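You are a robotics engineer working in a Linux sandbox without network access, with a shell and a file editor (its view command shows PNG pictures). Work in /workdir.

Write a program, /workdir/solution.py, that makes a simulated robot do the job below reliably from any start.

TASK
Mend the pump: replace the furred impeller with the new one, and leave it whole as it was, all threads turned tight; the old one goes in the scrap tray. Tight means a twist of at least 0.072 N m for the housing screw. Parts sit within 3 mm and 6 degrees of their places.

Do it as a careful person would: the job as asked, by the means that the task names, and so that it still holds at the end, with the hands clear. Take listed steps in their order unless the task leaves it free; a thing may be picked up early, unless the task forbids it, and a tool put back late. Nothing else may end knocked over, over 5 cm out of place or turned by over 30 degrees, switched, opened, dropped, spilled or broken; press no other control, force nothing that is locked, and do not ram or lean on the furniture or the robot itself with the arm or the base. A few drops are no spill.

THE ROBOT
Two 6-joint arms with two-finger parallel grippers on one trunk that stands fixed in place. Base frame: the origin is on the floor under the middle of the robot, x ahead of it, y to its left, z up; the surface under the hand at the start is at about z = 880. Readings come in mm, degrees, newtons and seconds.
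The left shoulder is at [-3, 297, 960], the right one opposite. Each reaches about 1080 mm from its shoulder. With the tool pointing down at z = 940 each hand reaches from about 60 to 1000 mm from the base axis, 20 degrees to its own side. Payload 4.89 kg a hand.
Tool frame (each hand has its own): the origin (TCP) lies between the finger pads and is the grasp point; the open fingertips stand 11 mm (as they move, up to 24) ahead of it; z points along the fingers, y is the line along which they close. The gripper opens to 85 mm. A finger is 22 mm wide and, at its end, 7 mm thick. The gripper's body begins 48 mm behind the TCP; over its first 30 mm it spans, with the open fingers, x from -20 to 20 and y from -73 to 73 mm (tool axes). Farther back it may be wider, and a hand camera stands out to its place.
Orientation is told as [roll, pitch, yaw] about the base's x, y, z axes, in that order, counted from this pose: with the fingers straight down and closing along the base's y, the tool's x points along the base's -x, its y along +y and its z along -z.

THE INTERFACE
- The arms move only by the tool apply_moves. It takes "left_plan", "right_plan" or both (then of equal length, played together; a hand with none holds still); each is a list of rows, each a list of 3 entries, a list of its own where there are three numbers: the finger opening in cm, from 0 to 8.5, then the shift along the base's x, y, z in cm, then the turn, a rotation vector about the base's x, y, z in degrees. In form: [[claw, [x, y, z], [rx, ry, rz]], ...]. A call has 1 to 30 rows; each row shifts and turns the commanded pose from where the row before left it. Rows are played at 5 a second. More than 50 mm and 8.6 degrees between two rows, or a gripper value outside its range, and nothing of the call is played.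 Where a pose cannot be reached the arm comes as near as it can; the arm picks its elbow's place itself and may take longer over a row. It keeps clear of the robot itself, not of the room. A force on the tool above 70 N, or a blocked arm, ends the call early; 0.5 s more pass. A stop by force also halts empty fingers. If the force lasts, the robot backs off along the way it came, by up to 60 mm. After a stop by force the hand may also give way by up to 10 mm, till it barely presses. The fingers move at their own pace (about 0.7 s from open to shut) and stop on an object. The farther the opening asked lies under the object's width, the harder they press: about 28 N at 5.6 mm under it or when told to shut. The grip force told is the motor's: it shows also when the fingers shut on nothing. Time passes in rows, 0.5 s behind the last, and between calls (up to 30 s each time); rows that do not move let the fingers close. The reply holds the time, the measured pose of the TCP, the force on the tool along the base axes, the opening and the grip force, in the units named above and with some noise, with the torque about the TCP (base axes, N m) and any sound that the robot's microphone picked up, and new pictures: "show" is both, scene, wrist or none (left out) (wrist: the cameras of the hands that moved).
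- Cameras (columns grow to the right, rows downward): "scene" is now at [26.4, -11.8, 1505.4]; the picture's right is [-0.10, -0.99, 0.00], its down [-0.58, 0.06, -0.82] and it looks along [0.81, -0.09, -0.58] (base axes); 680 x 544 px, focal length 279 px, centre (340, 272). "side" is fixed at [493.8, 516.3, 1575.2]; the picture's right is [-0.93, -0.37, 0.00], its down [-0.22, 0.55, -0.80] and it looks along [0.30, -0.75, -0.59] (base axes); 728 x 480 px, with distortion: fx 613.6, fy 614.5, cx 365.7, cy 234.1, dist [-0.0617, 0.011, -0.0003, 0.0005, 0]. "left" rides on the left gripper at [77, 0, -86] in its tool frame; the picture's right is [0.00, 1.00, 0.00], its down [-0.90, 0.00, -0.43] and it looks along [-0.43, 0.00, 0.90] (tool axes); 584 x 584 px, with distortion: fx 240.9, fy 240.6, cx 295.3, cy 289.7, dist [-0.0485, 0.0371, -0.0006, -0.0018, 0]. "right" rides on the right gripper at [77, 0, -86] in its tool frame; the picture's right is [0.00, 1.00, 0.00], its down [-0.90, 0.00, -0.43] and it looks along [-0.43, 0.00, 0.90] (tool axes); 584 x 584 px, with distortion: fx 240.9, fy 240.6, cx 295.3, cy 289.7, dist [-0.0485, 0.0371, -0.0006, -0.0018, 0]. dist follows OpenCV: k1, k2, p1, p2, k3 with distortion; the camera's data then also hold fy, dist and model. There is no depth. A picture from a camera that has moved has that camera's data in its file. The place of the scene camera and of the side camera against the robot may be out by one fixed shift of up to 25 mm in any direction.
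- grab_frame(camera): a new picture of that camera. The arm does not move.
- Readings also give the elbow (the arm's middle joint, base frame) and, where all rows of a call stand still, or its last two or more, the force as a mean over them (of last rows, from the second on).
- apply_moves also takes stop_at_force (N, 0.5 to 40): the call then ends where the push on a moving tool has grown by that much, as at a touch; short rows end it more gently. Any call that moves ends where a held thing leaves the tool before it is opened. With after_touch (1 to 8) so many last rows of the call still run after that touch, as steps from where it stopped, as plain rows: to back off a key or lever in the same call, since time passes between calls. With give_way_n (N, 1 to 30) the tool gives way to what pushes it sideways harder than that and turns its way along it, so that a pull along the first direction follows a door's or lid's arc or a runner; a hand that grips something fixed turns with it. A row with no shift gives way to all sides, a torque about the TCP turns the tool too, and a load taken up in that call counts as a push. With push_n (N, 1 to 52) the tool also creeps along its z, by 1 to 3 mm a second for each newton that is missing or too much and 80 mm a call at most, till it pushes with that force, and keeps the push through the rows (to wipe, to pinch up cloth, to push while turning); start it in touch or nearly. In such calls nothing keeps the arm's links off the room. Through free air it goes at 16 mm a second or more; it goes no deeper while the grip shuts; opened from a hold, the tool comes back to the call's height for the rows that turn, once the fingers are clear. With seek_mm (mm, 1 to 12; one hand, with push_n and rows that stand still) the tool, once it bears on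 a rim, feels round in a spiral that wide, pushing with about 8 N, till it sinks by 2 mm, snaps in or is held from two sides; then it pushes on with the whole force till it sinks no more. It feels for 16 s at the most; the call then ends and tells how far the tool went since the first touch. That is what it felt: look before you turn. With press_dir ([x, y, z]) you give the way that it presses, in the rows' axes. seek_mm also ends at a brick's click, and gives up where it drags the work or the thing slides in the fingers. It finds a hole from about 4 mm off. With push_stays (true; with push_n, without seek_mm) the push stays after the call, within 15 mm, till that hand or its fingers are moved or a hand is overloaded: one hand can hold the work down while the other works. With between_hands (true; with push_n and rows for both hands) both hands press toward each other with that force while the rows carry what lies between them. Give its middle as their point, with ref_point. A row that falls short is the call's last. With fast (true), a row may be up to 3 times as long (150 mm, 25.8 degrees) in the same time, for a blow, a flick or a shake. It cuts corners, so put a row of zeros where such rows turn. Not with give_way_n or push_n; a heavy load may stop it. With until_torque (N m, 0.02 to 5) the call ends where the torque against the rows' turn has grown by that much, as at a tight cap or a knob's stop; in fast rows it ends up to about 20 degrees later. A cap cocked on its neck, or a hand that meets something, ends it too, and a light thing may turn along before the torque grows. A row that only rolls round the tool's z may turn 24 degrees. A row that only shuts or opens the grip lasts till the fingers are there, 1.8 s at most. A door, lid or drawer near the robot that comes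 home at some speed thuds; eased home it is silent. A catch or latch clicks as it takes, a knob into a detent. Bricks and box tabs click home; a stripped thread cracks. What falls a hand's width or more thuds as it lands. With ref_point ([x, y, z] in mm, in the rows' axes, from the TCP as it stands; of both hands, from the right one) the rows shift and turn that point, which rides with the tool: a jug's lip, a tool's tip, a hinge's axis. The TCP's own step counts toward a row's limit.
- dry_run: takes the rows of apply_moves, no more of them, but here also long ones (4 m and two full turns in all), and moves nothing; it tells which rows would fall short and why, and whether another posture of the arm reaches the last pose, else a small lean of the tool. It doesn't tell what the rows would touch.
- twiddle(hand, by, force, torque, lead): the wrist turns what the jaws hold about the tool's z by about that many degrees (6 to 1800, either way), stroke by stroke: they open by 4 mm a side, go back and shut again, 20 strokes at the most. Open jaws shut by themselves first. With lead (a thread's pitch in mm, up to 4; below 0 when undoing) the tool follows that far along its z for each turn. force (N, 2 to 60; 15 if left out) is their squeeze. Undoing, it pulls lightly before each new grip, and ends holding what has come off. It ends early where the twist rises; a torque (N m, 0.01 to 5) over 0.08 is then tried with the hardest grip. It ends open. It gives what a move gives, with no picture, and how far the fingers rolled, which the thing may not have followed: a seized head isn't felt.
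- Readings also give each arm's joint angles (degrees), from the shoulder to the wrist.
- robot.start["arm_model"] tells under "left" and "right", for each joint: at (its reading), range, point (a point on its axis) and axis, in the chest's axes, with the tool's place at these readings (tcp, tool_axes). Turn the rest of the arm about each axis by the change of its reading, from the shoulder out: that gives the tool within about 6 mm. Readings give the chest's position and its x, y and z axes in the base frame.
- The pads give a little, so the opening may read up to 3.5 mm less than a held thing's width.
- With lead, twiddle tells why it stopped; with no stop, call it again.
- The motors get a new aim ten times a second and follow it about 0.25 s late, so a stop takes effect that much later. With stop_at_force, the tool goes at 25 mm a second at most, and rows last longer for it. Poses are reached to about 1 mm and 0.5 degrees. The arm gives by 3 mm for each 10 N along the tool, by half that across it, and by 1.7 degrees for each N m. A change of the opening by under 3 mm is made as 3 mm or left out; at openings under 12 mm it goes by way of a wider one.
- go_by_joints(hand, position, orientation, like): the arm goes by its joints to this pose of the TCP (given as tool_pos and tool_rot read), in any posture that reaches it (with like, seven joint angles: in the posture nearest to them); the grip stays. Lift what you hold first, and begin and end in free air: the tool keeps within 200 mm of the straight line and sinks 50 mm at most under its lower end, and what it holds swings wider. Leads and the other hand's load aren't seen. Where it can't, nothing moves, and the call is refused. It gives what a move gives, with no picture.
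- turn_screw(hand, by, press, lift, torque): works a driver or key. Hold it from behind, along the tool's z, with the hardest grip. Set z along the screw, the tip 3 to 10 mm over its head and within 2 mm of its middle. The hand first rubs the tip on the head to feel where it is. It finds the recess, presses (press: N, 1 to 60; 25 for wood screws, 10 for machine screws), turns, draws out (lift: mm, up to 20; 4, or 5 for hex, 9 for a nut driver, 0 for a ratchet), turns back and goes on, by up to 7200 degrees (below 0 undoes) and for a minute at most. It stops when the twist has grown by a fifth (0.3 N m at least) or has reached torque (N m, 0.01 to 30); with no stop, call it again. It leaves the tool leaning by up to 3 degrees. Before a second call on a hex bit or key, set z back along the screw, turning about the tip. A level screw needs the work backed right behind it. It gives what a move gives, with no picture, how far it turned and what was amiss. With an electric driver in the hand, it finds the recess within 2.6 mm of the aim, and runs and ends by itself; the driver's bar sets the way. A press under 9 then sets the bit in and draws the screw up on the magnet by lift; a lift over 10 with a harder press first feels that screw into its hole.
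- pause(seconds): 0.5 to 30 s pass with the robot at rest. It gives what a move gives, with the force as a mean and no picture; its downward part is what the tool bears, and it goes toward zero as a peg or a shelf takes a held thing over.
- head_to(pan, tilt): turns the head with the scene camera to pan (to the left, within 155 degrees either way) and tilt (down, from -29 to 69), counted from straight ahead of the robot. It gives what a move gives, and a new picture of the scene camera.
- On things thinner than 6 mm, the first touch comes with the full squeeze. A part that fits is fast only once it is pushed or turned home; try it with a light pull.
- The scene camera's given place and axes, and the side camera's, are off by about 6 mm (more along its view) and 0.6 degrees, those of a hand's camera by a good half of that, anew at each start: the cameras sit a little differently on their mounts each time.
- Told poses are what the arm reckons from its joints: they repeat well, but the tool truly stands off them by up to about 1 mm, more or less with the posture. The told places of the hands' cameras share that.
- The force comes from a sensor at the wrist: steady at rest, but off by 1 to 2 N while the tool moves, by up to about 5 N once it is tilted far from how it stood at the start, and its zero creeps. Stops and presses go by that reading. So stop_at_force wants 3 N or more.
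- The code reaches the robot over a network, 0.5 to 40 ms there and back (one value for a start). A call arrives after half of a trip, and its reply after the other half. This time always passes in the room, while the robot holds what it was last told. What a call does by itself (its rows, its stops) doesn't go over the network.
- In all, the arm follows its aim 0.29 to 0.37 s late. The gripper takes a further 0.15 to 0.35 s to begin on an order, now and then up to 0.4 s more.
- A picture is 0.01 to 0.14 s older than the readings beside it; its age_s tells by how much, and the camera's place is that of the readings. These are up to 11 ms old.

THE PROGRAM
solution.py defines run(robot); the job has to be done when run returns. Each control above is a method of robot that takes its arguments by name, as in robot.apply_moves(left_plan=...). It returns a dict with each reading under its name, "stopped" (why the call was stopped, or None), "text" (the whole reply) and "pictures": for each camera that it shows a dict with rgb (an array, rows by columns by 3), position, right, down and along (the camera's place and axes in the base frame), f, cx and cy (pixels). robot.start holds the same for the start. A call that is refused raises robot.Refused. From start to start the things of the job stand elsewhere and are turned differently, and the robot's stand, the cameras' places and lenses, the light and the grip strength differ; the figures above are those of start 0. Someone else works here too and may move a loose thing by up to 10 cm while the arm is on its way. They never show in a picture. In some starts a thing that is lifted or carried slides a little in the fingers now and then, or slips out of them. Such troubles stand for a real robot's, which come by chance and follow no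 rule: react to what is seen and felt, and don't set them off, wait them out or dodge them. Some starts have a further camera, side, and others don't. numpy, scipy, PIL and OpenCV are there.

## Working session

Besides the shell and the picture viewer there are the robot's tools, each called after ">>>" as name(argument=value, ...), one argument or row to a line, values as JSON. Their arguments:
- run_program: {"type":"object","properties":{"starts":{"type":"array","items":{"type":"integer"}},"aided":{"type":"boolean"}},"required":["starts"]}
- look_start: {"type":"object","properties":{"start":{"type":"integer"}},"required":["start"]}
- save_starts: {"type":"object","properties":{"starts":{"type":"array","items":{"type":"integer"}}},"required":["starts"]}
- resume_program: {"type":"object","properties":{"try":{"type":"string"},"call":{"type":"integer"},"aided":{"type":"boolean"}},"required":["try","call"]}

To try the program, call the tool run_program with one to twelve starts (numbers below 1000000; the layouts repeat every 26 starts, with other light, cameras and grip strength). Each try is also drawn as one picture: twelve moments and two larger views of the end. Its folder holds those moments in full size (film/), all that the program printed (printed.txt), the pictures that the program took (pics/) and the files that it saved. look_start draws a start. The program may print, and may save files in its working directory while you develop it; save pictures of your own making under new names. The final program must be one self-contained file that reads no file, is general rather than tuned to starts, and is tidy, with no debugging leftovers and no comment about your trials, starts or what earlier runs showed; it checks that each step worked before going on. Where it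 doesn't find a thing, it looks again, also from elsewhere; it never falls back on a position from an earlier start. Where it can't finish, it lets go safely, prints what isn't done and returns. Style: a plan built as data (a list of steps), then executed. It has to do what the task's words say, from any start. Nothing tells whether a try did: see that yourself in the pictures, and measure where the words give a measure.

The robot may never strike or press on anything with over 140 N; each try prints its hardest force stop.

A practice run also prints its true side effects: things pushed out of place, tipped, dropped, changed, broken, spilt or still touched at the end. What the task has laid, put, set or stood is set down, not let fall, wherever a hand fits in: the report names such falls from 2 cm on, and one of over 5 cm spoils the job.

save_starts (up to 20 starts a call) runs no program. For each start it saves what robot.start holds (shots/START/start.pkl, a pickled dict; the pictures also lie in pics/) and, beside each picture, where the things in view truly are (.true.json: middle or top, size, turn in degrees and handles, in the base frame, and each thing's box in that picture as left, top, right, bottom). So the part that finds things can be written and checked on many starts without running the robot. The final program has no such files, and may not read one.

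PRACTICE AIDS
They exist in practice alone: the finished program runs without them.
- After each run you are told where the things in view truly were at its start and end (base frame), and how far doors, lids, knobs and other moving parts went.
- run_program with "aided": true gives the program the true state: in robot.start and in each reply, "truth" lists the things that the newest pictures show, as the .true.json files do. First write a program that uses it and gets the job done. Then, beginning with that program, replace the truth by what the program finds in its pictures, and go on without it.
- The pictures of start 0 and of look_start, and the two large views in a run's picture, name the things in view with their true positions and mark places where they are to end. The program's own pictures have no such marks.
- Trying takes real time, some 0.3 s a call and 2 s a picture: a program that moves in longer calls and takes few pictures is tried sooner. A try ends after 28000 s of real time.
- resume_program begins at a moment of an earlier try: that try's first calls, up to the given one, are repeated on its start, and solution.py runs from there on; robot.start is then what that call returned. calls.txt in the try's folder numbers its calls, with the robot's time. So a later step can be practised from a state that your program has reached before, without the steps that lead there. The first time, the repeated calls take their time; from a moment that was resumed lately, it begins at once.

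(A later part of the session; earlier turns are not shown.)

```bash
cd /workdir && cat src/30_shapes.py
```

```text
# ---------------------------------------------------------------------------
# The things of the job. Each frame lies in the middle of the thing's underside
# (the board's: on its top, under the pump), with x away from the pump's outlet.
# ---------------------------------------------------------------------------

PIXEL_OFFSET = 0.5
TABLE_TOP = 880.0
BOARD_MIDDLE, BOARD_HALF, BOARD_THICK = vec(10, 0, 0), (85.0, 280.0), 10.0
PLATE_TOP = 66.0  # the motor's face, over the board
FLANGE_HALF, FLANGE_THICK = (50.0, 56.0), 5.0
BOWL_RADIUS, BOWL_TOP = 39.0, 58.7
INLET_RADIUS, INLET_BORE, INLET_TOP = 16.0, 11.8, 84.1
SCREWS = (vec(0, 48, 0), vec(0, -48, 0))
PINS = (vec(36, 44, 11.1), vec(36, -44, 11.1))
SHAFT_TOP = 21.5
TRAY_HALF, TRAY_FLOOR, TRAY_TOP = (60.0, 47.5), 4.0, 28.0

HOUSING = [(0, BOWL_RADIUS), (BOWL_TOP, BOWL_RADIUS), (BOWL_TOP + 0.1, INLET_RADIUS), (INLET_TOP, INLET_RADIUS)]
STRAINER = [(0, 30), (33, 30), (33.1, 8), (50, 8)]
IMPELLER = [(0, 25), (12, 25), (12.1, 8), (27, 8)]
SCREW = [(-14, 2), (-2, 2), (-1.9, 4.5), (2, 4.5)]  # from the middle of its head
TRAY = [(0, TRAY_HALF[1]), (TRAY_TOP, TRAY_HALF[1])]
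PUMP = [(0, 75), (PLATE_TOP + 5, 75), (PLATE_TOP + BOWL_TOP, 42), (PLATE_TOP + INLET_TOP, 18)]

# The driver's frame lies in its handle's end, with z toward the tip.
BUTT = [(0, 6), (1, 10), (3, 13.3), (6, 15.4), (16.3, 16.3)]
GRIP = [(16.3, 16.3), (54, 16.1), (66, 14.6), (77.5, 12.4)]
COLLAR = [(77.5, 12.4), (84, 12.1), (93, 13.2), (98, 12.4), (101, 9.4), (102, 5)]
SHAFT = [(102.1, 2.9), (189, 2.9)]
BIT = [(189, 2.8), (200, 2.7), (202.5, 2.0), (204.5, 0.8)]
DRIVER = BUTT + GRIP + COLLAR + SHAFT + BIT
TIP = vec(0, 0, 204.5)


def board_shape(eye):
    outline = rectangle(*BOARD_HALF, 0.0, WARM, gap=6.0)
    outline[:, :3] += BOARD_MIDDLE
    outline[faces_eye(outline, eye), 2] = -BOARD_THICK
    return unhidden(outline, eye, lambda points: within(PUMP, points))


def housing_shape(eye):
    flange = rectangle(*FLANGE_HALF, FLANGE_THICK, LIGHT)
    flange = flange[(flange[:, 0] > -49) | (np.abs(flange[:, 1]) > 18)]
    flange[faces_eye(flange, eye), 2] = 0.3
    samples = np.vstack([flange, circle(BOWL_TOP * Z, BOWL_RADIUS, count=72),
                         flanks(eye, [(FLANGE_THICK + 3, BOWL_RADIUS), (BOWL_TOP - 2, BOWL_RADIUS)], gap=5.0)])
    return np.vstack([unhidden(samples, eye, lambda points: within(HOUSING, points)),
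                      circle(INLET_TOP * Z, INLET_BORE, -LIGHT)])


def driver_shape(eye):
    samples = np.vstack([flanks(eye, BUTT, RED, 1.0), flanks(eye, GRIP, -LIGHT), flanks(eye, COLLAR, RED, 1.0),
                         flanks(eye, SHAFT, ANY, 4.0), flanks(eye, BIT, -LIGHT, 1.0),
                         arc(eye, *GRIP[0], Z, RED), arc(eye, *GRIP[-1], -Z, RED), arc(eye, *BIT[0], -Z, -LIGHT)])
    return unhidden(samples, eye, lambda points: within(DRIVER, points))


def bands_shape(eye):
    """The red edges of the handle, which show against any background."""
    return np.vstack([arc(eye, *GRIP[0], Z, RED), arc(eye, *GRIP[-1], -Z, RED), arc(eye, 97.5, 12.5, Z, RED),
                      flanks(eye, COLLAR[1:3], RED, 1.0)])


def handle_shape(eye):
    samples = driver_shape(eye)
    return samples[samples[:, 2] < SHAFT[0][0]]


def plate_shape(eye):
    outline = rectangle(*FLANGE_HALF, 0.0, BLUE)
    return np.vstack([outline[~faces_eye(outline, eye)]]
                     + [circle(screw, 2.8, -LIGHT, 12) for screw in SCREWS]
                     + [circle(pin, 2.3, LIGHT, 12) for pin in PINS])


def bare_plate_shape(eye):
    return np.vstack([plate_shape(eye), circle(SHAFT_TOP * Z, 3.1, LIGHT, 36)])


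def strainer_shape(eye):
    rim = circle(31 * Z, 29.7, BLUE)
    rim[faces_eye(rim, eye), 2] = 3.0
    samples = np.vstack([rim, circle(30.5 * Z, 26.4, -BLUE), spokes(8, 12, 25, 2.35, 32.6, BLUE),
                         flanks(eye, [(6, 29.7), (30, 29.7)], BLUE), flanks(eye, [(35, 8), (49, 8)], BLUE)])
    return unhidden(samples, eye, lambda points: within([(33, 8.5), (50, 8.5)], points))


def impeller_shape(eye, mix):
    samples = np.vstack([circle(3 * Z, 25.1, mix, 60), spokes(6, 11, 23.5, 1.3, 12, LIGHT)])
    return np.vstack([unhidden(samples, eye, lambda points: within([(0, 8.5), (27, 8.5)], points)),
                      circle(27 * Z, 8.1, LIGHT, 20), circle(27 * Z, 3.0, -LIGHT, 16)])


def screw_shape(eye):
    return np.vstack([flanks(eye, SCREW[:2], gap=1.0), arc(eye, *SCREW[0], -Z, ANY)[::4], flanks(eye, SCREW[2:], gap=0.8),
                      arc(eye, *SCREW[2], -Z, ANY)[::2], arc(eye, *SCREW[3], Z, ANY)[::2]])


def tray_shape(eye):
    rim = rectangle(*TRAY_HALF, TRAY_TOP, RED, gap=4.0, corner=10.0)
    rim[faces_eye(rim, eye), 2] = 10.0
    return rim


def fingers_shape(eye):
    """The outline of the wide open fingers' pads, in the tool's frame."""
    rows = []
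    for s in (-1, 1):
        rows += [line((8.5, s * 44.5, 11), (8.5, s * 48, 11), X, -LIGHT, 0.4),
                 line((5.5, s * 42.75, 11), (-5, s * 42.75, 11), -s * Y, -LIGHT, 1.0),
                 line((-10.3, s * 42.5, 4), (-10.3, s * 42.5, -23), -X, -LIGHT, 2.0),
                 line((9, s * 50.65, 9), (9, s * 50.65, 3), s * Y, -LIGHT, 1.0)]
    return np.vstack(rows)


def blueness(view, points):
    """Over a half where the points are bluer than the picture as a whole, under it where they are redder."""
    red, _, blue = view.colours_of(points).mean(axis=0) / np.maximum(np.median(view.rgb[::4, ::4], axis=(0, 1)), 1)
    return blue / (red + blue)


class Thing:
    """Something to look for, which looks the same when turned by its fold."""

    gap, spread = 4.0, vec(10, 10, 1, 0.2, 0.2, 10)
    slide, least_slide = vec(2, 1, 2, 0.3, 3, 2), 2.8  # how it may move in a grip, and what can be seen of that
    # Where to look for it in a grip, the likely places first (across, outward, swivel),
    # in how many pixels round them, and what share of its edges must show there.
    slips, reaches, seen_in_grip = [list(product([0], (0, 3, 6, 9), [0]))], (5, 4, 3, 2, 1.5), SEEN / 2
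    lying, middle = np.eye(3), vec(0, 0, 15)
    footprint = (38.0, 38.0)  # half the size of the bare spot that it is set down on

    def __init__(self, name, shape, profile, fold, juts=()):
        self.name, self.fold = name, fold
        self.shape = self.boldest = shape
        self.radius, self.height = max(radius for _, radius in profile), profile[-1][0]
        self.pose = None  # where it was last seen
        self.outline = np.vstack([circle(z * Z, radius) for z, radius in profile] + list(juts))[:, :3]

    def turns(self):
        return yaws(7.5, self.fold / 2)

    def fit(self, views, guess, spread):
        """Its pose near a guess, and the share of its edges that were found."""
        pose, share = fit_pose(views, self.shape, guess, spread)
        log('      fit', self.name, pose.p, round(pose.yaw, 1), round(pose.tilt, 1), 'share', share, 'colour', float(self.has_its_colour(views[-1], pose)))  #D
        return pose, share * self.has_its_colour(views[-1], pose)

    def has_its_colour(self, view, pose):
        return True

    def shape_in_hand(self, view, pose):
        return view.past_grippers(self.shape, pose)

    def detect(self, view, place, span):
        """Its best fit in a picture, within the span round a place."""
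        guesses = scan(view, self.shape, Pose(place, self.lying), self.turns(), span, max(self.gap, span / 65))[:5]
        return max((self.fit([view], guess, self.spread) for guess in guesses), key=lambda found: found[1])

    def hull(self):
        """Points round it, in the base frame."""
        return self.pose(self.outline)

    def fall(self, pose):
        """Reckon where it is after it has slipped out of a hand at that pose."""
        self.pose = Pose((*(pose(self.middle) - self.lying @ self.middle)[:2], TABLE_TOP + 5), self.lying)


class Part(Thing):
    """A part of the pump, which is gripped from above by its stem."""

    aside = 130.0  # how far to the pump's left it waits on the table

    def __init__(self, name, shape, profile, fold, depth, **more):
        super().__init__(name, shape, profile, fold, **more)
        self.depth = depth  # how far it must rise to come free
        self.tips, self.width = profile[-2][0] + 2.5, 2 * profile[-1][1]  # of the fingers on its stem
        self.claw = self.width + 20


class Housing(Part):
    spread, seen_in_grip, footprint, aside = vec(10, 10, 2, 3, 3, 10), 0.85 * SEEN, FLANGE_HALF, 0.0

    def __init__(self):
        super().__init__("housing", housing_shape, HOUSING, 360, 57,
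                         juts=[rectangle(*FLANGE_HALF, 14.0), line((-68, 0, 35), (-39, 0, 35), Z)])

    def detect(self, view, place, span):
        """After a fall it may stand tilted over an edge."""
        found = [super().detect(view, place, span)]
        if found[0][1] < 0.65:
            guesses = scan(view, self.shape, Pose(found[0][0].p), tilted(self.turns(), 6.5), 18, 3.0)
            found += [self.fit([view], guess, self.spread) for guess in guesses[:3]]
        return max(found, key=lambda each: each[1])


class SmallPart(Part):
    """A light round part, which may lie tilted over an edge or on a peg."""

    gap, spread = 2.5, vec(10, 10, 8, 10, 10, 10)

    def turns(self):
        return tilted(yaws(15, self.fold / 2), 19)


class Impeller(SmallPart):
    """The furred impeller is browner than the picture as a whole, the new one is not."""

    def __init__(self, name, mix, blues):
        super().__init__(name, lambda eye: impeller_shape(eye, mix), IMPELLER, 60, 27)
        self.blues = blues

    def has_its_colour(self, view, pose):
        return self.blues[0] <= blueness(view, pose(circle(self.height * Z, 5.5, count=12)[:, :3])) <= self.blues[1]


class Tray(Thing):
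    def __init__(self):
        super().__init__("scrap tray", tray_shape, TRAY, 180, juts=[rectangle(*TRAY_HALF, TRAY_TOP)])

    def has_its_colour(self, view, pose):
        red, green, _ = view.colours_of(pose(rectangle(*np.subtract(TRAY_HALF, 8), TRAY_TOP)[:, :3])).T
        return np.mean(green < 0.6 * red) > 0.6


class Screw(Thing):
    """A loose screw, which lies on its side. It is grey, unlike the wood."""

    spread, tip, middle = vec(3, 0, 3, 0, 10, 0), SCREW[0][0] * Z, SCREW[0][0] * Z / 2
    tilt, footprint = 78.0, (22.0, 22.0)
    lying = turn(X * tilt)

    def __init__(self):
        super().__init__("screw", screw_shape, SCREW, 360)
        self.place = None  # where it waits on the table

    @classmethod
    def sightings(cls, view, floor, span):
        """Poses of what may be screws within the span round a place on a floor, each with how well it fits."""
        for points in specks(view, floor + 4 * Z, span):
            _, width, length = np.sqrt(12 * np.abs(np.linalg.eigvalsh(np.cov(points.T))))
            if 13 < length < 23 and 7 < width < 13.5 and blueness(view, points) > 0.47:
                guess = scan(view, screw_shape, Pose(points.mean(axis=0) + 0.9 * Z, cls.lying), yaws(4, 180), 7, 1.0)[0]
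                yield fit_pose([view], screw_shape, guess, cls.spread, (2, 1.5))


class Driver(Thing):
    """The screwdriver. After a fall it may lean on something, or stand in a screw."""

    spread, lying, middle = vec(10, 5, 10, 0.3, 10, 0), turn(X * 93.2), vec(0, 0, 80)
    slide, least_slide = vec(2, 1, 0, 0.5, 2, 0), 0.8
    slips = [[(0, 0, 0)], list(product(range(-20, 21, 4), (0, 6, 12), range(-20, 21, 4)))]
    reaches = (8, 6, 4, 3, 2, 1.5)
    # By how much the tip points down, and how high the handle's end is over the table.
    attitudes = ((3, 22), (78, 283), (-17, 17), (86, 287), (68, 272), (25, 100), (0, 95), (-38, 17), (48, 170))

    def __init__(self):
        super().__init__("screwdriver", driver_shape, DRIVER, 360)
        self.boldest = handle_shape

    def shape_in_hand(self, view, pose):
        return bands_shape

    def detect(self, view, place, span):
        best, spread = (None, 0.0), self.spread
        for pitch, height in self.attitudes:
            start = Pose((*place[:2], TABLE_TOP + height), turn(X * (90 + pitch)))
            step = 9 / max(0.2, math.cos(math.radians(pitch)))
            for guess in scan(view, handle_shape, start, yaws(step, 180), span, 5.5)[:3]:
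                guess = fit_pose([view], handle_shape, guess, spread, (8, 6, 4, 3))[0]
                best = max(best, self.fit([view], guess, spread), key=lambda found: found[1])
            if best[1] > 0.58:
                break
            spread = vec(10, 10, 10, 10, 10, 0)
        return best

    def fall(self, pose):
        super().fall(pose)
        if pose.tilt > 160:
            self.pose = pose
```

```bash
cd /workdir && cat src/40_motion.py src/50_bench.py
```

```text
# ---------------------------------------------------------------------------
# The arms
# ---------------------------------------------------------------------------

OPEN, SHUT = 85.0, 0.0
SWIFT, CARRY, SLOW = 45.0, 30.0, 8.0  # mm a row
STILL = (np.zeros(3), np.zeros(3))
LEAST_ELBOW = 13.0
LEAST_WIDTH = 6.0  # of anything that is held
PADS, FINGERTIPS = 12.0, 23.0  # ahead of the TCP, when nearly shut


def pointing(direction, yaw):
    """Tool axes: turned by yaw while pointing down, then swung to the direction."""
    return swing(-Z, direction) @ turn(Z * yaw) @ DOWN


def leaning(yaw, lean):
    """Tool axes that point down and, by lean, toward yaw; the fingers close level."""
    return turn(Z * yaw) @ turn(-Y * lean) @ DOWN


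def between_pads(held):
    """A held thing's pose in the tool's frame, with its axis brought midway between the pads."""
    axis, flat = held.R[:, 2], vec(1, 0, 1)
    return Pose(held.p * flat, swing(axis, axis * flat) @ held.R)


def slid(held, across, outward, swivel):
    """A held thing's pose in the tool's frame after it has slid between the pads."""
    return Pose(vec(across, 0, PADS + outward), turn(Y * swivel)) @ Pose(-Z * PADS) @ held


class Bumped(Trouble):
    """A hand has met something in what was taken for free air."""


class Slid(Trouble):
    """A held thing has moved too far in the fingers to work with."""


class ScrewAmiss(Trouble):
    """A screw still holds where it should be free, or is missing from its hole."""


class Arm:
    """The arm's joints, to tell beforehand what it reaches."""

    def __init__(self, model, chest):
        self.at = np.array(model["at"], float)
        self.limits = np.array(model["range"], float).T
        self.points = chest(model["point"])
        self.axes = np.array(model["axis"], float) @ chest.R.T
        self.tool = chest @ Pose(model["tcp"], np.array(model["tool_axes"], float).T)

    def solve(self, goal):
        """Joint angles for a pose of the tool, or None."""
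        angles = self.at.copy()
        for _ in range(50):
            link, points, axes = Pose(), [], []
            for point, axis, change in zip(self.points, self.axes, angles - self.at):
                points.append(link(point))
                axes.append(link.R @ axis)
                link = link @ Pose().turned(turn(axis * change), point)
            tool = link @ self.tool
            miss = np.r_[goal.p - tool.p, 300 * np.radians(rotvec(goal.R @ tool.R.T))]
            if norm(miss) < 0.3:
                return angles
            slopes = np.vstack([np.cross(axes, tool.p - points).T, 300 * np.array(axes).T])
            step = np.degrees(slopes.T @ np.linalg.solve(slopes @ slopes.T + 100 * np.eye(6), miss))
            angles += step * min(1.0, 20 / np.abs(step).max())
            angles[6] = wrap(angles[6])
            angles[:6] = np.clip(angles, *self.limits)[:6]
        return None

    def reaches(self, *goals, spare=0.0):
        solutions = map(self.solve, goals)
        return all(angles is not None and angles[3] > LEAST_ELBOW + spare for angles in solutions)

    def bearing(self, point):
        """The direction in which the arm reaches out to a point."""
        return heading(point - self.points[0])

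    def drawn_in(self, pose):
        """The pose, shifted toward the shoulder as far as it takes to reach it."""
        inward = -turn(Z * self.bearing(pose.p)) @ X
        for distance in range(0, 400, 5):
            if self.reaches(pose.shifted(distance * inward)):
                return pose.shifted(distance * inward)
        raise Trouble("a place is out of the arm's reach")


def gripper(readings, name):
    """The pose and the opening of a gripper."""
    axes = Rotation.from_euler("xyz", readings[f"{name}_tool_rot"], degrees=True).as_matrix() @ DOWN
    return Pose(readings[f"{name}_tool_pos"], axes), float(readings[f"{name}_opening"])


class Hand:
    """One gripper: what it is told, what it reads and what its camera sees."""

    def __init__(self, robot, name, readings):
        self.robot, self.name, self.readings = robot, name, readings
        chest = Pose(readings["chest position"], np.array(readings["chest axes"], float).T)
        self.arm = Arm(readings["arm_model"][name], chest)
        self.side = 1 if name == "left" else -1
        self.aim = self.pose
        self.claw = min(OPEN, self.opening)
        self.mount = np.zeros(6)  # how its camera sits off the told place
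        self.load = self.held = None  # the thing that it holds, and that thing's pose in the tool's frame

    def read(self, what):
        return np.array(self.readings[f"{self.name}_{what}"], float)

    @property
    def pose(self):
        return gripper(self.readings, self.name)[0]

    @property
    def opening(self):
        return gripper(self.readings, self.name)[1]

    @property
    def force(self):
        return self.read("wrist_force")

    @property
    def twist(self):
        """The torque against a roll about the tool's z axis."""
        return float(-self.read("wrist_torque") @ self.pose.R[:, 2])

    @property
    def wrist(self):
        return float(self.read("joint angles")[6])

    def yaw_of(self, pose):
        """The pose's yaw, counted so that the wrist gets there without passing its end."""
        bearing = self.arm.bearing(pose.p)
        return bearing + wrap(heading(-(swing(pose.R[:, 2], -Z) @ pose.R)[:, 0]) - bearing)

    def steps_to(self, start, goal, pace):
        """Rows (shift, turn) of a straight way."""
        yaws = self.yaw_of(start), self.yaw_of(goal)
        angle = math.hypot(angle_between(start.R[:, 2], goal.R[:, 2]), yaws[1] - yaws[0])
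        count = max(1, math.ceil(norm(goal.p - start.p) / pace), math.ceil(angle / min(8.0, pace / 3)))
        while True:
            axes = [pointing(start.R[:, 2] * (1 - t) + goal.R[:, 2] * t, yaws[0] * (1 - t) + yaws[1] * t)
                    for t in np.linspace(0, 1, count + 1)]
            turns = [rotvec(b @ a.T) for a, b in zip(axes, axes[1:])]
            if max(map(norm, turns)) < 8.5:
                return [((goal.p - start.p) / count, by) for by in turns]
            count += 1

    def check_load(self, gone=False):
        if self.load and (gone or self.opening < LEAST_WIDTH):
            lost, self.load = self.load, None
            lost.fall(self.pose @ self.held)
            raise Trouble(f"the {lost.name} has slipped out of the {self.name} hand")

    def play(self, steps, **options):
        """Play rows, rounded to tenths so that no error adds up; gives why they were stopped, or None."""
        self.check_load()
        rows = np.diff(np.round(np.cumsum(steps, axis=0), 1), axis=0, prepend=0)
        for first in range(0, len(rows), 30):
            plan = []
            for shift, by in rows[first:first + 30]:
                plan.append([self.claw / 10, (shift / 10).tolist(), by.tolist()])
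                self.aim = Pose(self.aim.p + shift, turn(by) @ self.aim.R)
            extra = {key: value for key, value in options.items() if first + 30 >= len(rows) or key != "show"}
            self.readings.update(self.robot.apply_moves(**{f"{self.name}_plan": plan}, **extra))
            if self.readings["stopped"]:
                self.aim = self.pose
                log('   STOP', self.name, self.readings['t'], self.readings['stopped'][:150])  #D
            self.check_load("left the tool" in str(self.readings["stopped"]))
            if self.readings["stopped"]:
                return self.readings["stopped"]
        return None

    def way(self, goals, pace):
        starts = (self.aim,) + tuple(goals)
        return [step for start, goal in zip(starts, goals) for step in self.steps_to(start, goal, pace)]

    def move(self, *goals, pace=SWIFT, claw=None, rest=0, **options):
        """Go through the poses in free air."""
        self.claw = self.claw if claw is None else claw
        stopped = self.play(self.way(goals, pace) + [STILL] * rest, **options)
        if stopped:
            raise Bumped(f"the {self.name} hand was stopped on its way: {stopped}")
        if norm(self.pose.p - self.aim.p) > 6:
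            self.aim = self.pose
            raise Trouble(f"the {self.name} hand fell short of its goal")

    def settle(self, goal, pace=CARRY):
        """Go to a pose and take out what the arm is left off it."""
        self.move(goal, pace=pace, rest=2)
        for _ in range(2):
            if norm(self.pose.p - goal.p) < 0.4 and norm(rotvec(self.pose.R @ goal.R.T)) < 0.15:
                break
            self.aim = self.pose
            self.move(goal, rest=2)
        self.aim = self.pose

    def sink_to(self, level):
        """Go down in short steps; tells whether the tool has got to that level without catching on anything."""
        force = self.force
        for _ in range(30):
            if self.play([(-0.7 * Z, np.zeros(3)), STILL, STILL]):
                raise Trouble(f"the {self.name} hand was stopped in a short step")
            log('      sink', self.pose.p - level * Z, self.force - force)  #D
            if self.pose.p[2] < level or self.force[2] - force[2] > 1.6:
                break
        return self.pose.p[2] < level

    def ease_down(self, seat, top, bottom, gap):
        """Lower the load gently, between two heights over its seat.
        Where it catches, try again a little aside, yielding to the push and the twist that were felt."""
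        for k in range(16):
            rise = seat.p[2] + top - self.aim.p[2]
            if rise > 0.5:
                self.move(self.aim.shifted(Z * rise), pace=3.0)
            self.settle(seat.shifted(Z * top + turn(Z * 137.5 * k) @ X * gap * math.sqrt(k)), pace=SLOW)
            force, torque = self.force, self.read("wrist_torque")
            through = self.sink_to(seat.p[2] + bottom)
            push, twist = self.force - force, self.read("wrist_torque") - torque
            log('      ease', k, through, self.pose.p - seat.p, push, twist)  #D
            if through:
                return
            if self.pose.p[2] - seat.p[2] > (top + bottom) / 2:
                seat = Pose(seat.p + 0.15 * push * FLAT, turn(Z * np.clip(5 * twist[2], -0.6, 0.6)) @ seat.R)
        raise Trouble(f"the {self.load.name} does not go down on its seat")

    def feel(self, shift, force=5.0, pace=4.0):
        """Move till the tool meets something; tells whether it did."""
        start = self.aim
        if not self.play(self.way([start.shifted(shift)], pace), stop_at_force=force):
            return False
        self.aim = start.shifted(unit(shift) * ((self.pose.p - start.p) @ unit(shift)))
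        return True

    def draw_up(self, height):
        """Lift what is gripped, without forcing it; tells whether it has come free."""
        start = self.aim
        if all(self.feel(start.p + Z * height - self.aim.p, force, 3.0) for force in (4.5, 6.0)):
            self.move(start, pace=SLOW)
            return False
        return True

    def about(self, point, steps, **options):
        """Play rows that shift and turn a point that is fixed in the tool's frame."""
        goal = self.aim(point) + sum(shift for shift, _ in steps)
        stopped = self.play(steps, ref_point=[float(v) for v in self.aim.R @ point], **options)
        if not stopped:
            self.aim = self.aim.shifted(goal - self.aim(point))
        return stopped

    def take_up(self, thing, pose):
        self.load, self.held = thing, between_pads(self.pose.inverse() @ pose)

    def shut(self):
        self.claw = SHUT
        self.play([STILL])
        self.play([STILL])
        st(self, 'grip')  #D
        return self.opening

    def grip(self, width):
        """Shut the fingers on something about that wide."""
        if abs(self.shut() - width) > 4.0:
            raise Trouble(f"the {self.name} hand has not got hold")

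    def release(self, claw):
        self.load, self.claw = None, claw
        self.play([STILL])
        if self.opening < claw - 6:
            self.play([STILL] * 3)

    def look(self, *goals, pace=SWIFT, claw=None):
        """Go through the poses, come to rest and take a picture."""
        self.move(*goals, pace=pace, claw=claw, rest=2 if goals else 1, show="wrist")
        return self.view()

    def view(self):
        save(self)  #D
        return View(self.readings["pictures"][self.name], self.pose.p, self.mount,
                    [gripper(self.readings, name) for name in ("left", "right")])

    def sight_load(self, view, slip):
        """The load's pose in the tool's frame as the hand's own camera shows it, and how well that fits."""
        pads, guess = Pose(Z * PADS), slid(self.held, *slip)
        start = view.pose.inverse() @ self.pose

        def held(x):
            return pads.nudged(x) @ pads.inverse() @ guess

        shape = self.load.shape_in_hand(view, self.pose @ guess)
        x, (share,) = fit([(view, shape, lambda x: start @ held(x))], self.load.slide, self.load.reaches)
        return between_pads(held(x)), share - 0.01 * slip[1]

    def follow_load(self, view):
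        """Take note if a picture shows that the load has slid in the fingers."""
        load = self.load
        for slips in load.slips:
            seen, share = max((self.sight_load(view, slip) for slip in slips), key=lambda found: found[1])
            jump = np.linalg.norm(seen(load.outline) - self.held(load.outline), axis=1).max()
            log('      in hand', load.name, 'jump', jump, seen(Z * load.height) - self.held(Z * load.height), seen.p - self.held.p, (self.held.inverse() @ seen).yaw, 'pad', seen(Z * 61)[0], share)  #D
            if share > load.seen_in_grip:
                self.held = seen if jump > load.least_slide else self.held
                return
        raise Slid(f"the {load.name} has moved in the fingers")


def backed(pose, distance):
    return pose.shifted(-distance * pose.R[:, 2])


def sighting(target, distance, axes, pixel_down=-0.15):
    """The tool's pose from which its camera sees the target a little over the picture's middle."""
    way = axes @ CAMERA.R @ unit(vec(0, pixel_down, 1))
    return Pose(target - distance * way - axes @ CAMERA.p, axes)


# ---------------------------------------------------------------------------
# The bench: where things are, and ways between them
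# ---------------------------------------------------------------------------

SIDES = (1, -1)  # left and right
HEADROOM = 14.0
MARGINS = (8.0, 4.0, 0.0)  # round the hand: the widest that can be had is kept
FENCE = 150.0  # the hands keep before this line behind the pump, unless a thing has fallen there
# Looks for a thing: how far round its last place to search, from how far, at what yaw, and how far aside.
SEARCHES = ((110, 230, 45, 0), (110, 230, -45, 0), (260, 400, 0, 0), (110, 230, 0, 0), (260, 400, 50, 0),
            (260, 400, -50, 0), (260, 400, 0, 250), (260, 400, 0, -250))


def fits_in(tool, width, claw, obstacles, margin):
    """Whether a hand at that pose keeps clear of the obstacles as it shuts from claw to width."""
    points = tool.inverse()(obstacles)
    near_camera = np.linalg.norm(points - CAMERA.p, axis=-1) < 26 + margin
    return not (in_gripper(points, claw, margin) | in_gripper(points, width, margin) | near_camera).any()


def rough_mount(views):
    """How a hand's camera is shifted on its mount, from where it sees the open fingers."""
    best = (0.0, np.zeros(6))
    for shift in product(range(-8, 9, 4), range(-8, 9, 4), (-5, 5)):
        start = vec(*shift, 0, 0, 0)
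        x, shares = fit([(view, fingers_shape, lambda x: CAMERA.nudged(start + x).inverse()) for view in views],
                        vec(5, 5, 5, 0, 0, 0), (12, 9, 7, 5, 3, 2))
        best = max(best, (np.mean(shares), start + x), key=lambda found: found[0])
    return best[1]


class Bench:
    """The main hand does the work; the helper passes the screwdriver and holds it meanwhile."""

    def __init__(self, robot):
        self.robot = robot
        self.readings = dict(robot.start)
        self.left, self.right = (Hand(robot, name, self.readings) for name in ("left", "right"))
        self.main, self.helper = self.right, self.left
        self.board = self.pump = None
        self.overview = []  # pictures of the whole board
        self.headroom = HEADROOM
        self.housing = Housing()
        self.strainer = SmallPart("strainer", strainer_shape, STRAINER, 45, 27)
        self.old = Impeller("furred impeller", ANY, (0.0, 0.495))
        self.new = Impeller("new impeller", LIGHT, (0.485, 0.72))
        self.tray = Tray()
        self.driver = Driver()
        self.screws = {side: Screw() for side in SIDES}

    def other(self, hand):
        return self.left if hand is self.right else self.right

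    def hand_on(self, side):
        return self.left if side > 0 else self.right

    def standing(self):
        things = (self.housing, self.strainer, self.old, self.new, self.tray, self.driver)
        return [thing for thing in things if thing.pose and thing not in (self.left.load, self.right.load)]

    def obstacles(self, but):
        """Points on the motor, on the things that stand about, and on the fence."""
        motor = [rectangle(*FLANGE_HALF, z, gap=6.0)[:, :3] for z in (0, -15, -30, -45)] + [np.array(PINS)]
        behind = max(FENCE, self.board.inverse()(but.hull())[:, 0].max() + 40)
        fence = [line((behind + z / 4, -300, z), (behind + z / 4, 300, z), X, gap=15.0)[:, :3] for z in range(0, 200, 20)]
        points = [self.pump(np.vstack(motor)), self.board(np.vstack(fence))]
        points += [thing.hull() for thing in self.standing()
                   if thing is not but and (not isinstance(but, Part) or norm((thing.pose.p - self.pump.p)[:2]) > 10)]
        return np.vstack(points)

    def clear_height(self, hand):
        """The height of the TCP at which the hand passes over everything, even with a part hanging by its top."""
        tops = [thing.hull()[:, 2].max() for thing in self.standing()]
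        top = max(tops + [self.board.p[2] + PLATE_TOP + SHAFT_TOP])
        return top + self.headroom + FINGERTIPS + (hand.load.height if isinstance(hand.load, Part) else 0)

    def way_over(self, hand, goal, height=None):
        """Poses that lead the hand up, across and down to a goal."""
        height = height or self.clear_height(hand)
        return [hand.arm.drawn_in(pose.shifted(Z * (height - pose.p[2])))
                for pose in (hand.aim, goal) if pose.p[2] < height - 1] + [goal]

    def park(self, hand):
        place = Pose((610, 370 * hand.side, 1170), DOWN)
        if norm(hand.aim.p - place.p) > 3:
            hand.move(*self.way_over(hand, place) if self.board else [place], pace=CARRY if hand.load else SWIFT)

    def look_at(self, hand, target, distance, yaw):
        """A picture from above; yaw counts from the direction in which the arm reaches out."""
        lean = 30 if target[2] > self.pump.p[2] + INLET_TOP else 0
        pose = sighting(target, distance, leaning(hand.arm.bearing(target) + yaw, lean))
        pose.p[2] = max(pose.p[2], self.clear_height(hand))
        return hand.look(*self.way_over(hand, hand.arm.drawn_in(pose)), claw=None if hand.load else OPEN)

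    def find_board(self):
        """Find the board roughly with the head's camera, and choose the main hand."""
        self.park(self.left)
        self.park(self.right)
        for pan, tilt in ((0, 40), (30, 40), (-30, 40), (0, 55), (0, 28)):
            view = View(self.robot.head_to(pan=pan, tilt=tilt)["pictures"]["scene"])
            ahead = view.pose.R[:, 2]
            middle = view.pose.p + ahead * (TABLE_TOP + BOARD_THICK - view.pose.p[2]) / ahead[2]
            guess = scan(view, board_shape, Pose(middle), yaws(4, 44), 400, 10.0)[0]
            board, share = fit_pose([view], board_shape, guess, vec(20, 20, 20, 1, 1, 5))
            log('board', board.p, board.yaw, share)  #D
            if share > 0.6:
                self.board = upright((*board.p[:2], middle[2]), board.yaw)
                self.housing.pose = self.pump = self.board.shifted(Z * PLATE_TOP)
                self.main, self.helper = (self.right, self.left) if board.p[1] < 5 else (self.left, self.right)
                return
        raise Trouble("the pump's board is not in sight")

    def calibrate(self, hand):
        """Find how the hand's camera sits, from its own fingers, the board and the housing."""
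        self.park(self.other(hand))
        hand.mount = np.zeros(6)
        views = [self.look_at(hand, self.board(Z * 60), 340, 0)]
        guess = scan(views[0], board_shape, self.board, yaws(1.5, 7), 80, 4.0)[0]
        views += [self.look_at(hand, guess(Z * 60), 260, yaw * hand.side) for yaw in (-60, 60)]
        rough, terms = rough_mount(views), []
        guess = guess.shifted(views[0].told.R @ rough[:3])
        for view in views:
            def board_seen(x, view=view):
                return view.told.nudged(rough + x[:6]).inverse() @ guess.nudged(x[6:12])
            terms += [(view, board_shape, board_seen),
                      (view, housing_shape, lambda x, seen=board_seen: seen(x) @ Pose(Z * PLATE_TOP).nudged(x[12:])),
                      (view, fingers_shape, lambda x: CAMERA.nudged(rough + x[:6]).inverse())]
        x, shares = fit(terms, [4, 4, 4, 0.4, 0.4, 0.4, 10, 10, 10, 0.1, 0.1, 5, 2, 2, 0, 0, 0, 2],
                        (16, 12, 9, 7, 5, 4, 3, 2, 1.5, 1.5))
        log('calib', hand.name, guess.p - self.board.p, rough, x, np.array(shares))  #D
        board = guess.nudged(x[6:12])
        self.board = upright(board.p, board.yaw)
        if np.reshape(shares, (3, 3)).mean(axis=0).min() < SEEN:
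            raise Trouble(f"the {hand.name} camera does not see the pump on its board")
        hand.mount = rough + x[:6]
        self.housing.pose = self.pump = self.board @ Pose(Z * PLATE_TOP).nudged(x[12:])
        self.overview = views
        for view in views:
            view.pose = view.told.nudged(hand.mount)

    def note_places(self):
        """Find the loose things in the pictures of the whole board; a closer look follows before each is used."""
        self.strainer.pose = self.old.pose = self.pump
        for thing, side in ((self.new, -1), (self.driver, -1), (self.tray, 1)):
            place = self.board(vec(-10, 150 * side, 0))
            pose, share = max((thing.detect(view, place, 130) for view in self.overview), key=lambda found: found[1])
            thing.pose = pose if share >= SEEN else Pose(place, thing.lying)
            log('noted', thing.name, pose.p - self.board.p, pose.yaw, share)  #D

    def locate(self, thing, hand):
        """Find a thing, first where it was and then farther afield; gives a picture with it near the middle."""
        for span, distance, yaw, aside in SEARCHES:
            for _ in range(2):
                place, target = thing.pose.p, thing.pose(thing.middle)
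                if span > 200:
                    place = target = self.board(vec(-50, target[1] - self.board.p[1] + aside, -BOARD_THICK / 2))
                view = self.look_at(hand, target, distance, yaw * -hand.side)
                pose, share = thing.fit([view], thing.pose, thing.spread)
                if share < 0.65:
                    pose, share = thing.detect(view, place, span)
                if share < SEEN and isinstance(thing, Part):
                    pose, share = thing.detect(view, self.pump.p, 50)
                if share < SEEN:
                    break
                thing.pose = pose
                if distance < 300 and norm(pose(thing.middle) - target) < 30:
                    return view
                span, distance = SEARCHES[0][:2]
        raise Trouble(f"the {thing.name} is not to be found")

    def confirm(self, thing, views):
        """Fix a thing's pose from pictures taken from different sides."""
        spread = np.where(thing.spread > 0, 6.0, 0)
        pose, share = thing.fit(views, thing.pose, spread)
        if share < 0.8 * SEEN:
            pose, _ = fit_pose(views, thing.boldest, thing.pose, 3 * spread, (24, 18, 14, 10, 8, 6, 4, 3))
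            pose, share = thing.fit(views, pose, spread)
        if share < 0.8 * SEEN:
            raise Trouble(f"the {thing.name} is no longer where it was seen")
        floors = self.board.p[2] + vec(-BOARD_THICK, 0, PLATE_TOP)
        floor = floors[np.argmin(np.abs(floors - pose.p[2]))]
        if pose.tilt < 3 and abs(floor - pose.p[2]) < 2:
            pose, _ = thing.fit(views, upright((*pose.p[:2], floor), pose.yaw), LEVEL)
        thing.pose = pose

    def free_place(self, thing, hand, aside):
        """A bare spot on the table before the board, about that far to the left of the pump."""
        front, half = BOARD_MIDDLE[0] - BOARD_HALF[0], np.array(thing.footprint) + 5
        wanted = vec(front - half[0] - 10, aside, -BOARD_THICK)
        grid = np.stack(np.broadcast_arrays(np.arange(front - 200, front, 2.0)[:, None],
                                            np.arange(-270, 270, 2.0)[None, :], -BOARD_THICK), -1)
        target = self.board(wanted)
        for yaw in (0, 30, -30):
            view = self.look_at(hand, target, 380, self.board.yaw - hand.arm.bearing(target) + yaw)
            pixels = view.pixels(self.board(grid))
            picture = np.log(np.maximum(view.colours(pixels), 0) + 20)
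            rough = cv2.morphologyEx(picture, cv2.MORPH_GRADIENT, np.ones((3, 3))).max(axis=2) > 0.16
            off = picture - np.median(picture[-40:].reshape(-1, 3), axis=0)
            bare = ~rough & (np.abs(off.mean(axis=2)) < 0.6) & (np.ptp(off, axis=2) < 0.2) & view.inside(pixels)
            for screw in self.screws.values():
                if screw.pose:
                    bare &= np.linalg.norm(self.board(grid) - screw.pose(screw.middle), axis=-1) > 18
            room = cv2.erode(bare.astype(np.uint8), np.ones(np.ceil(half).astype(int)), borderValue=0) > 0
            cv2.imwrite(f'free{_n[0]}.png', np.vstack([view.colours(pixels)[..., ::-1], np.dstack([bare * 255, room * 255, rough * 255])]))  #D
            spots = grid[room]
            if len(spots):
                spot = spots[np.argmin(np.linalg.norm(spots - wanted, axis=1))]
                log('place', thing.name, spot)  #D
                return upright(self.board(spot), self.pump.yaw)
        raise Trouble(f"there is no free place for the {thing.name}")
```

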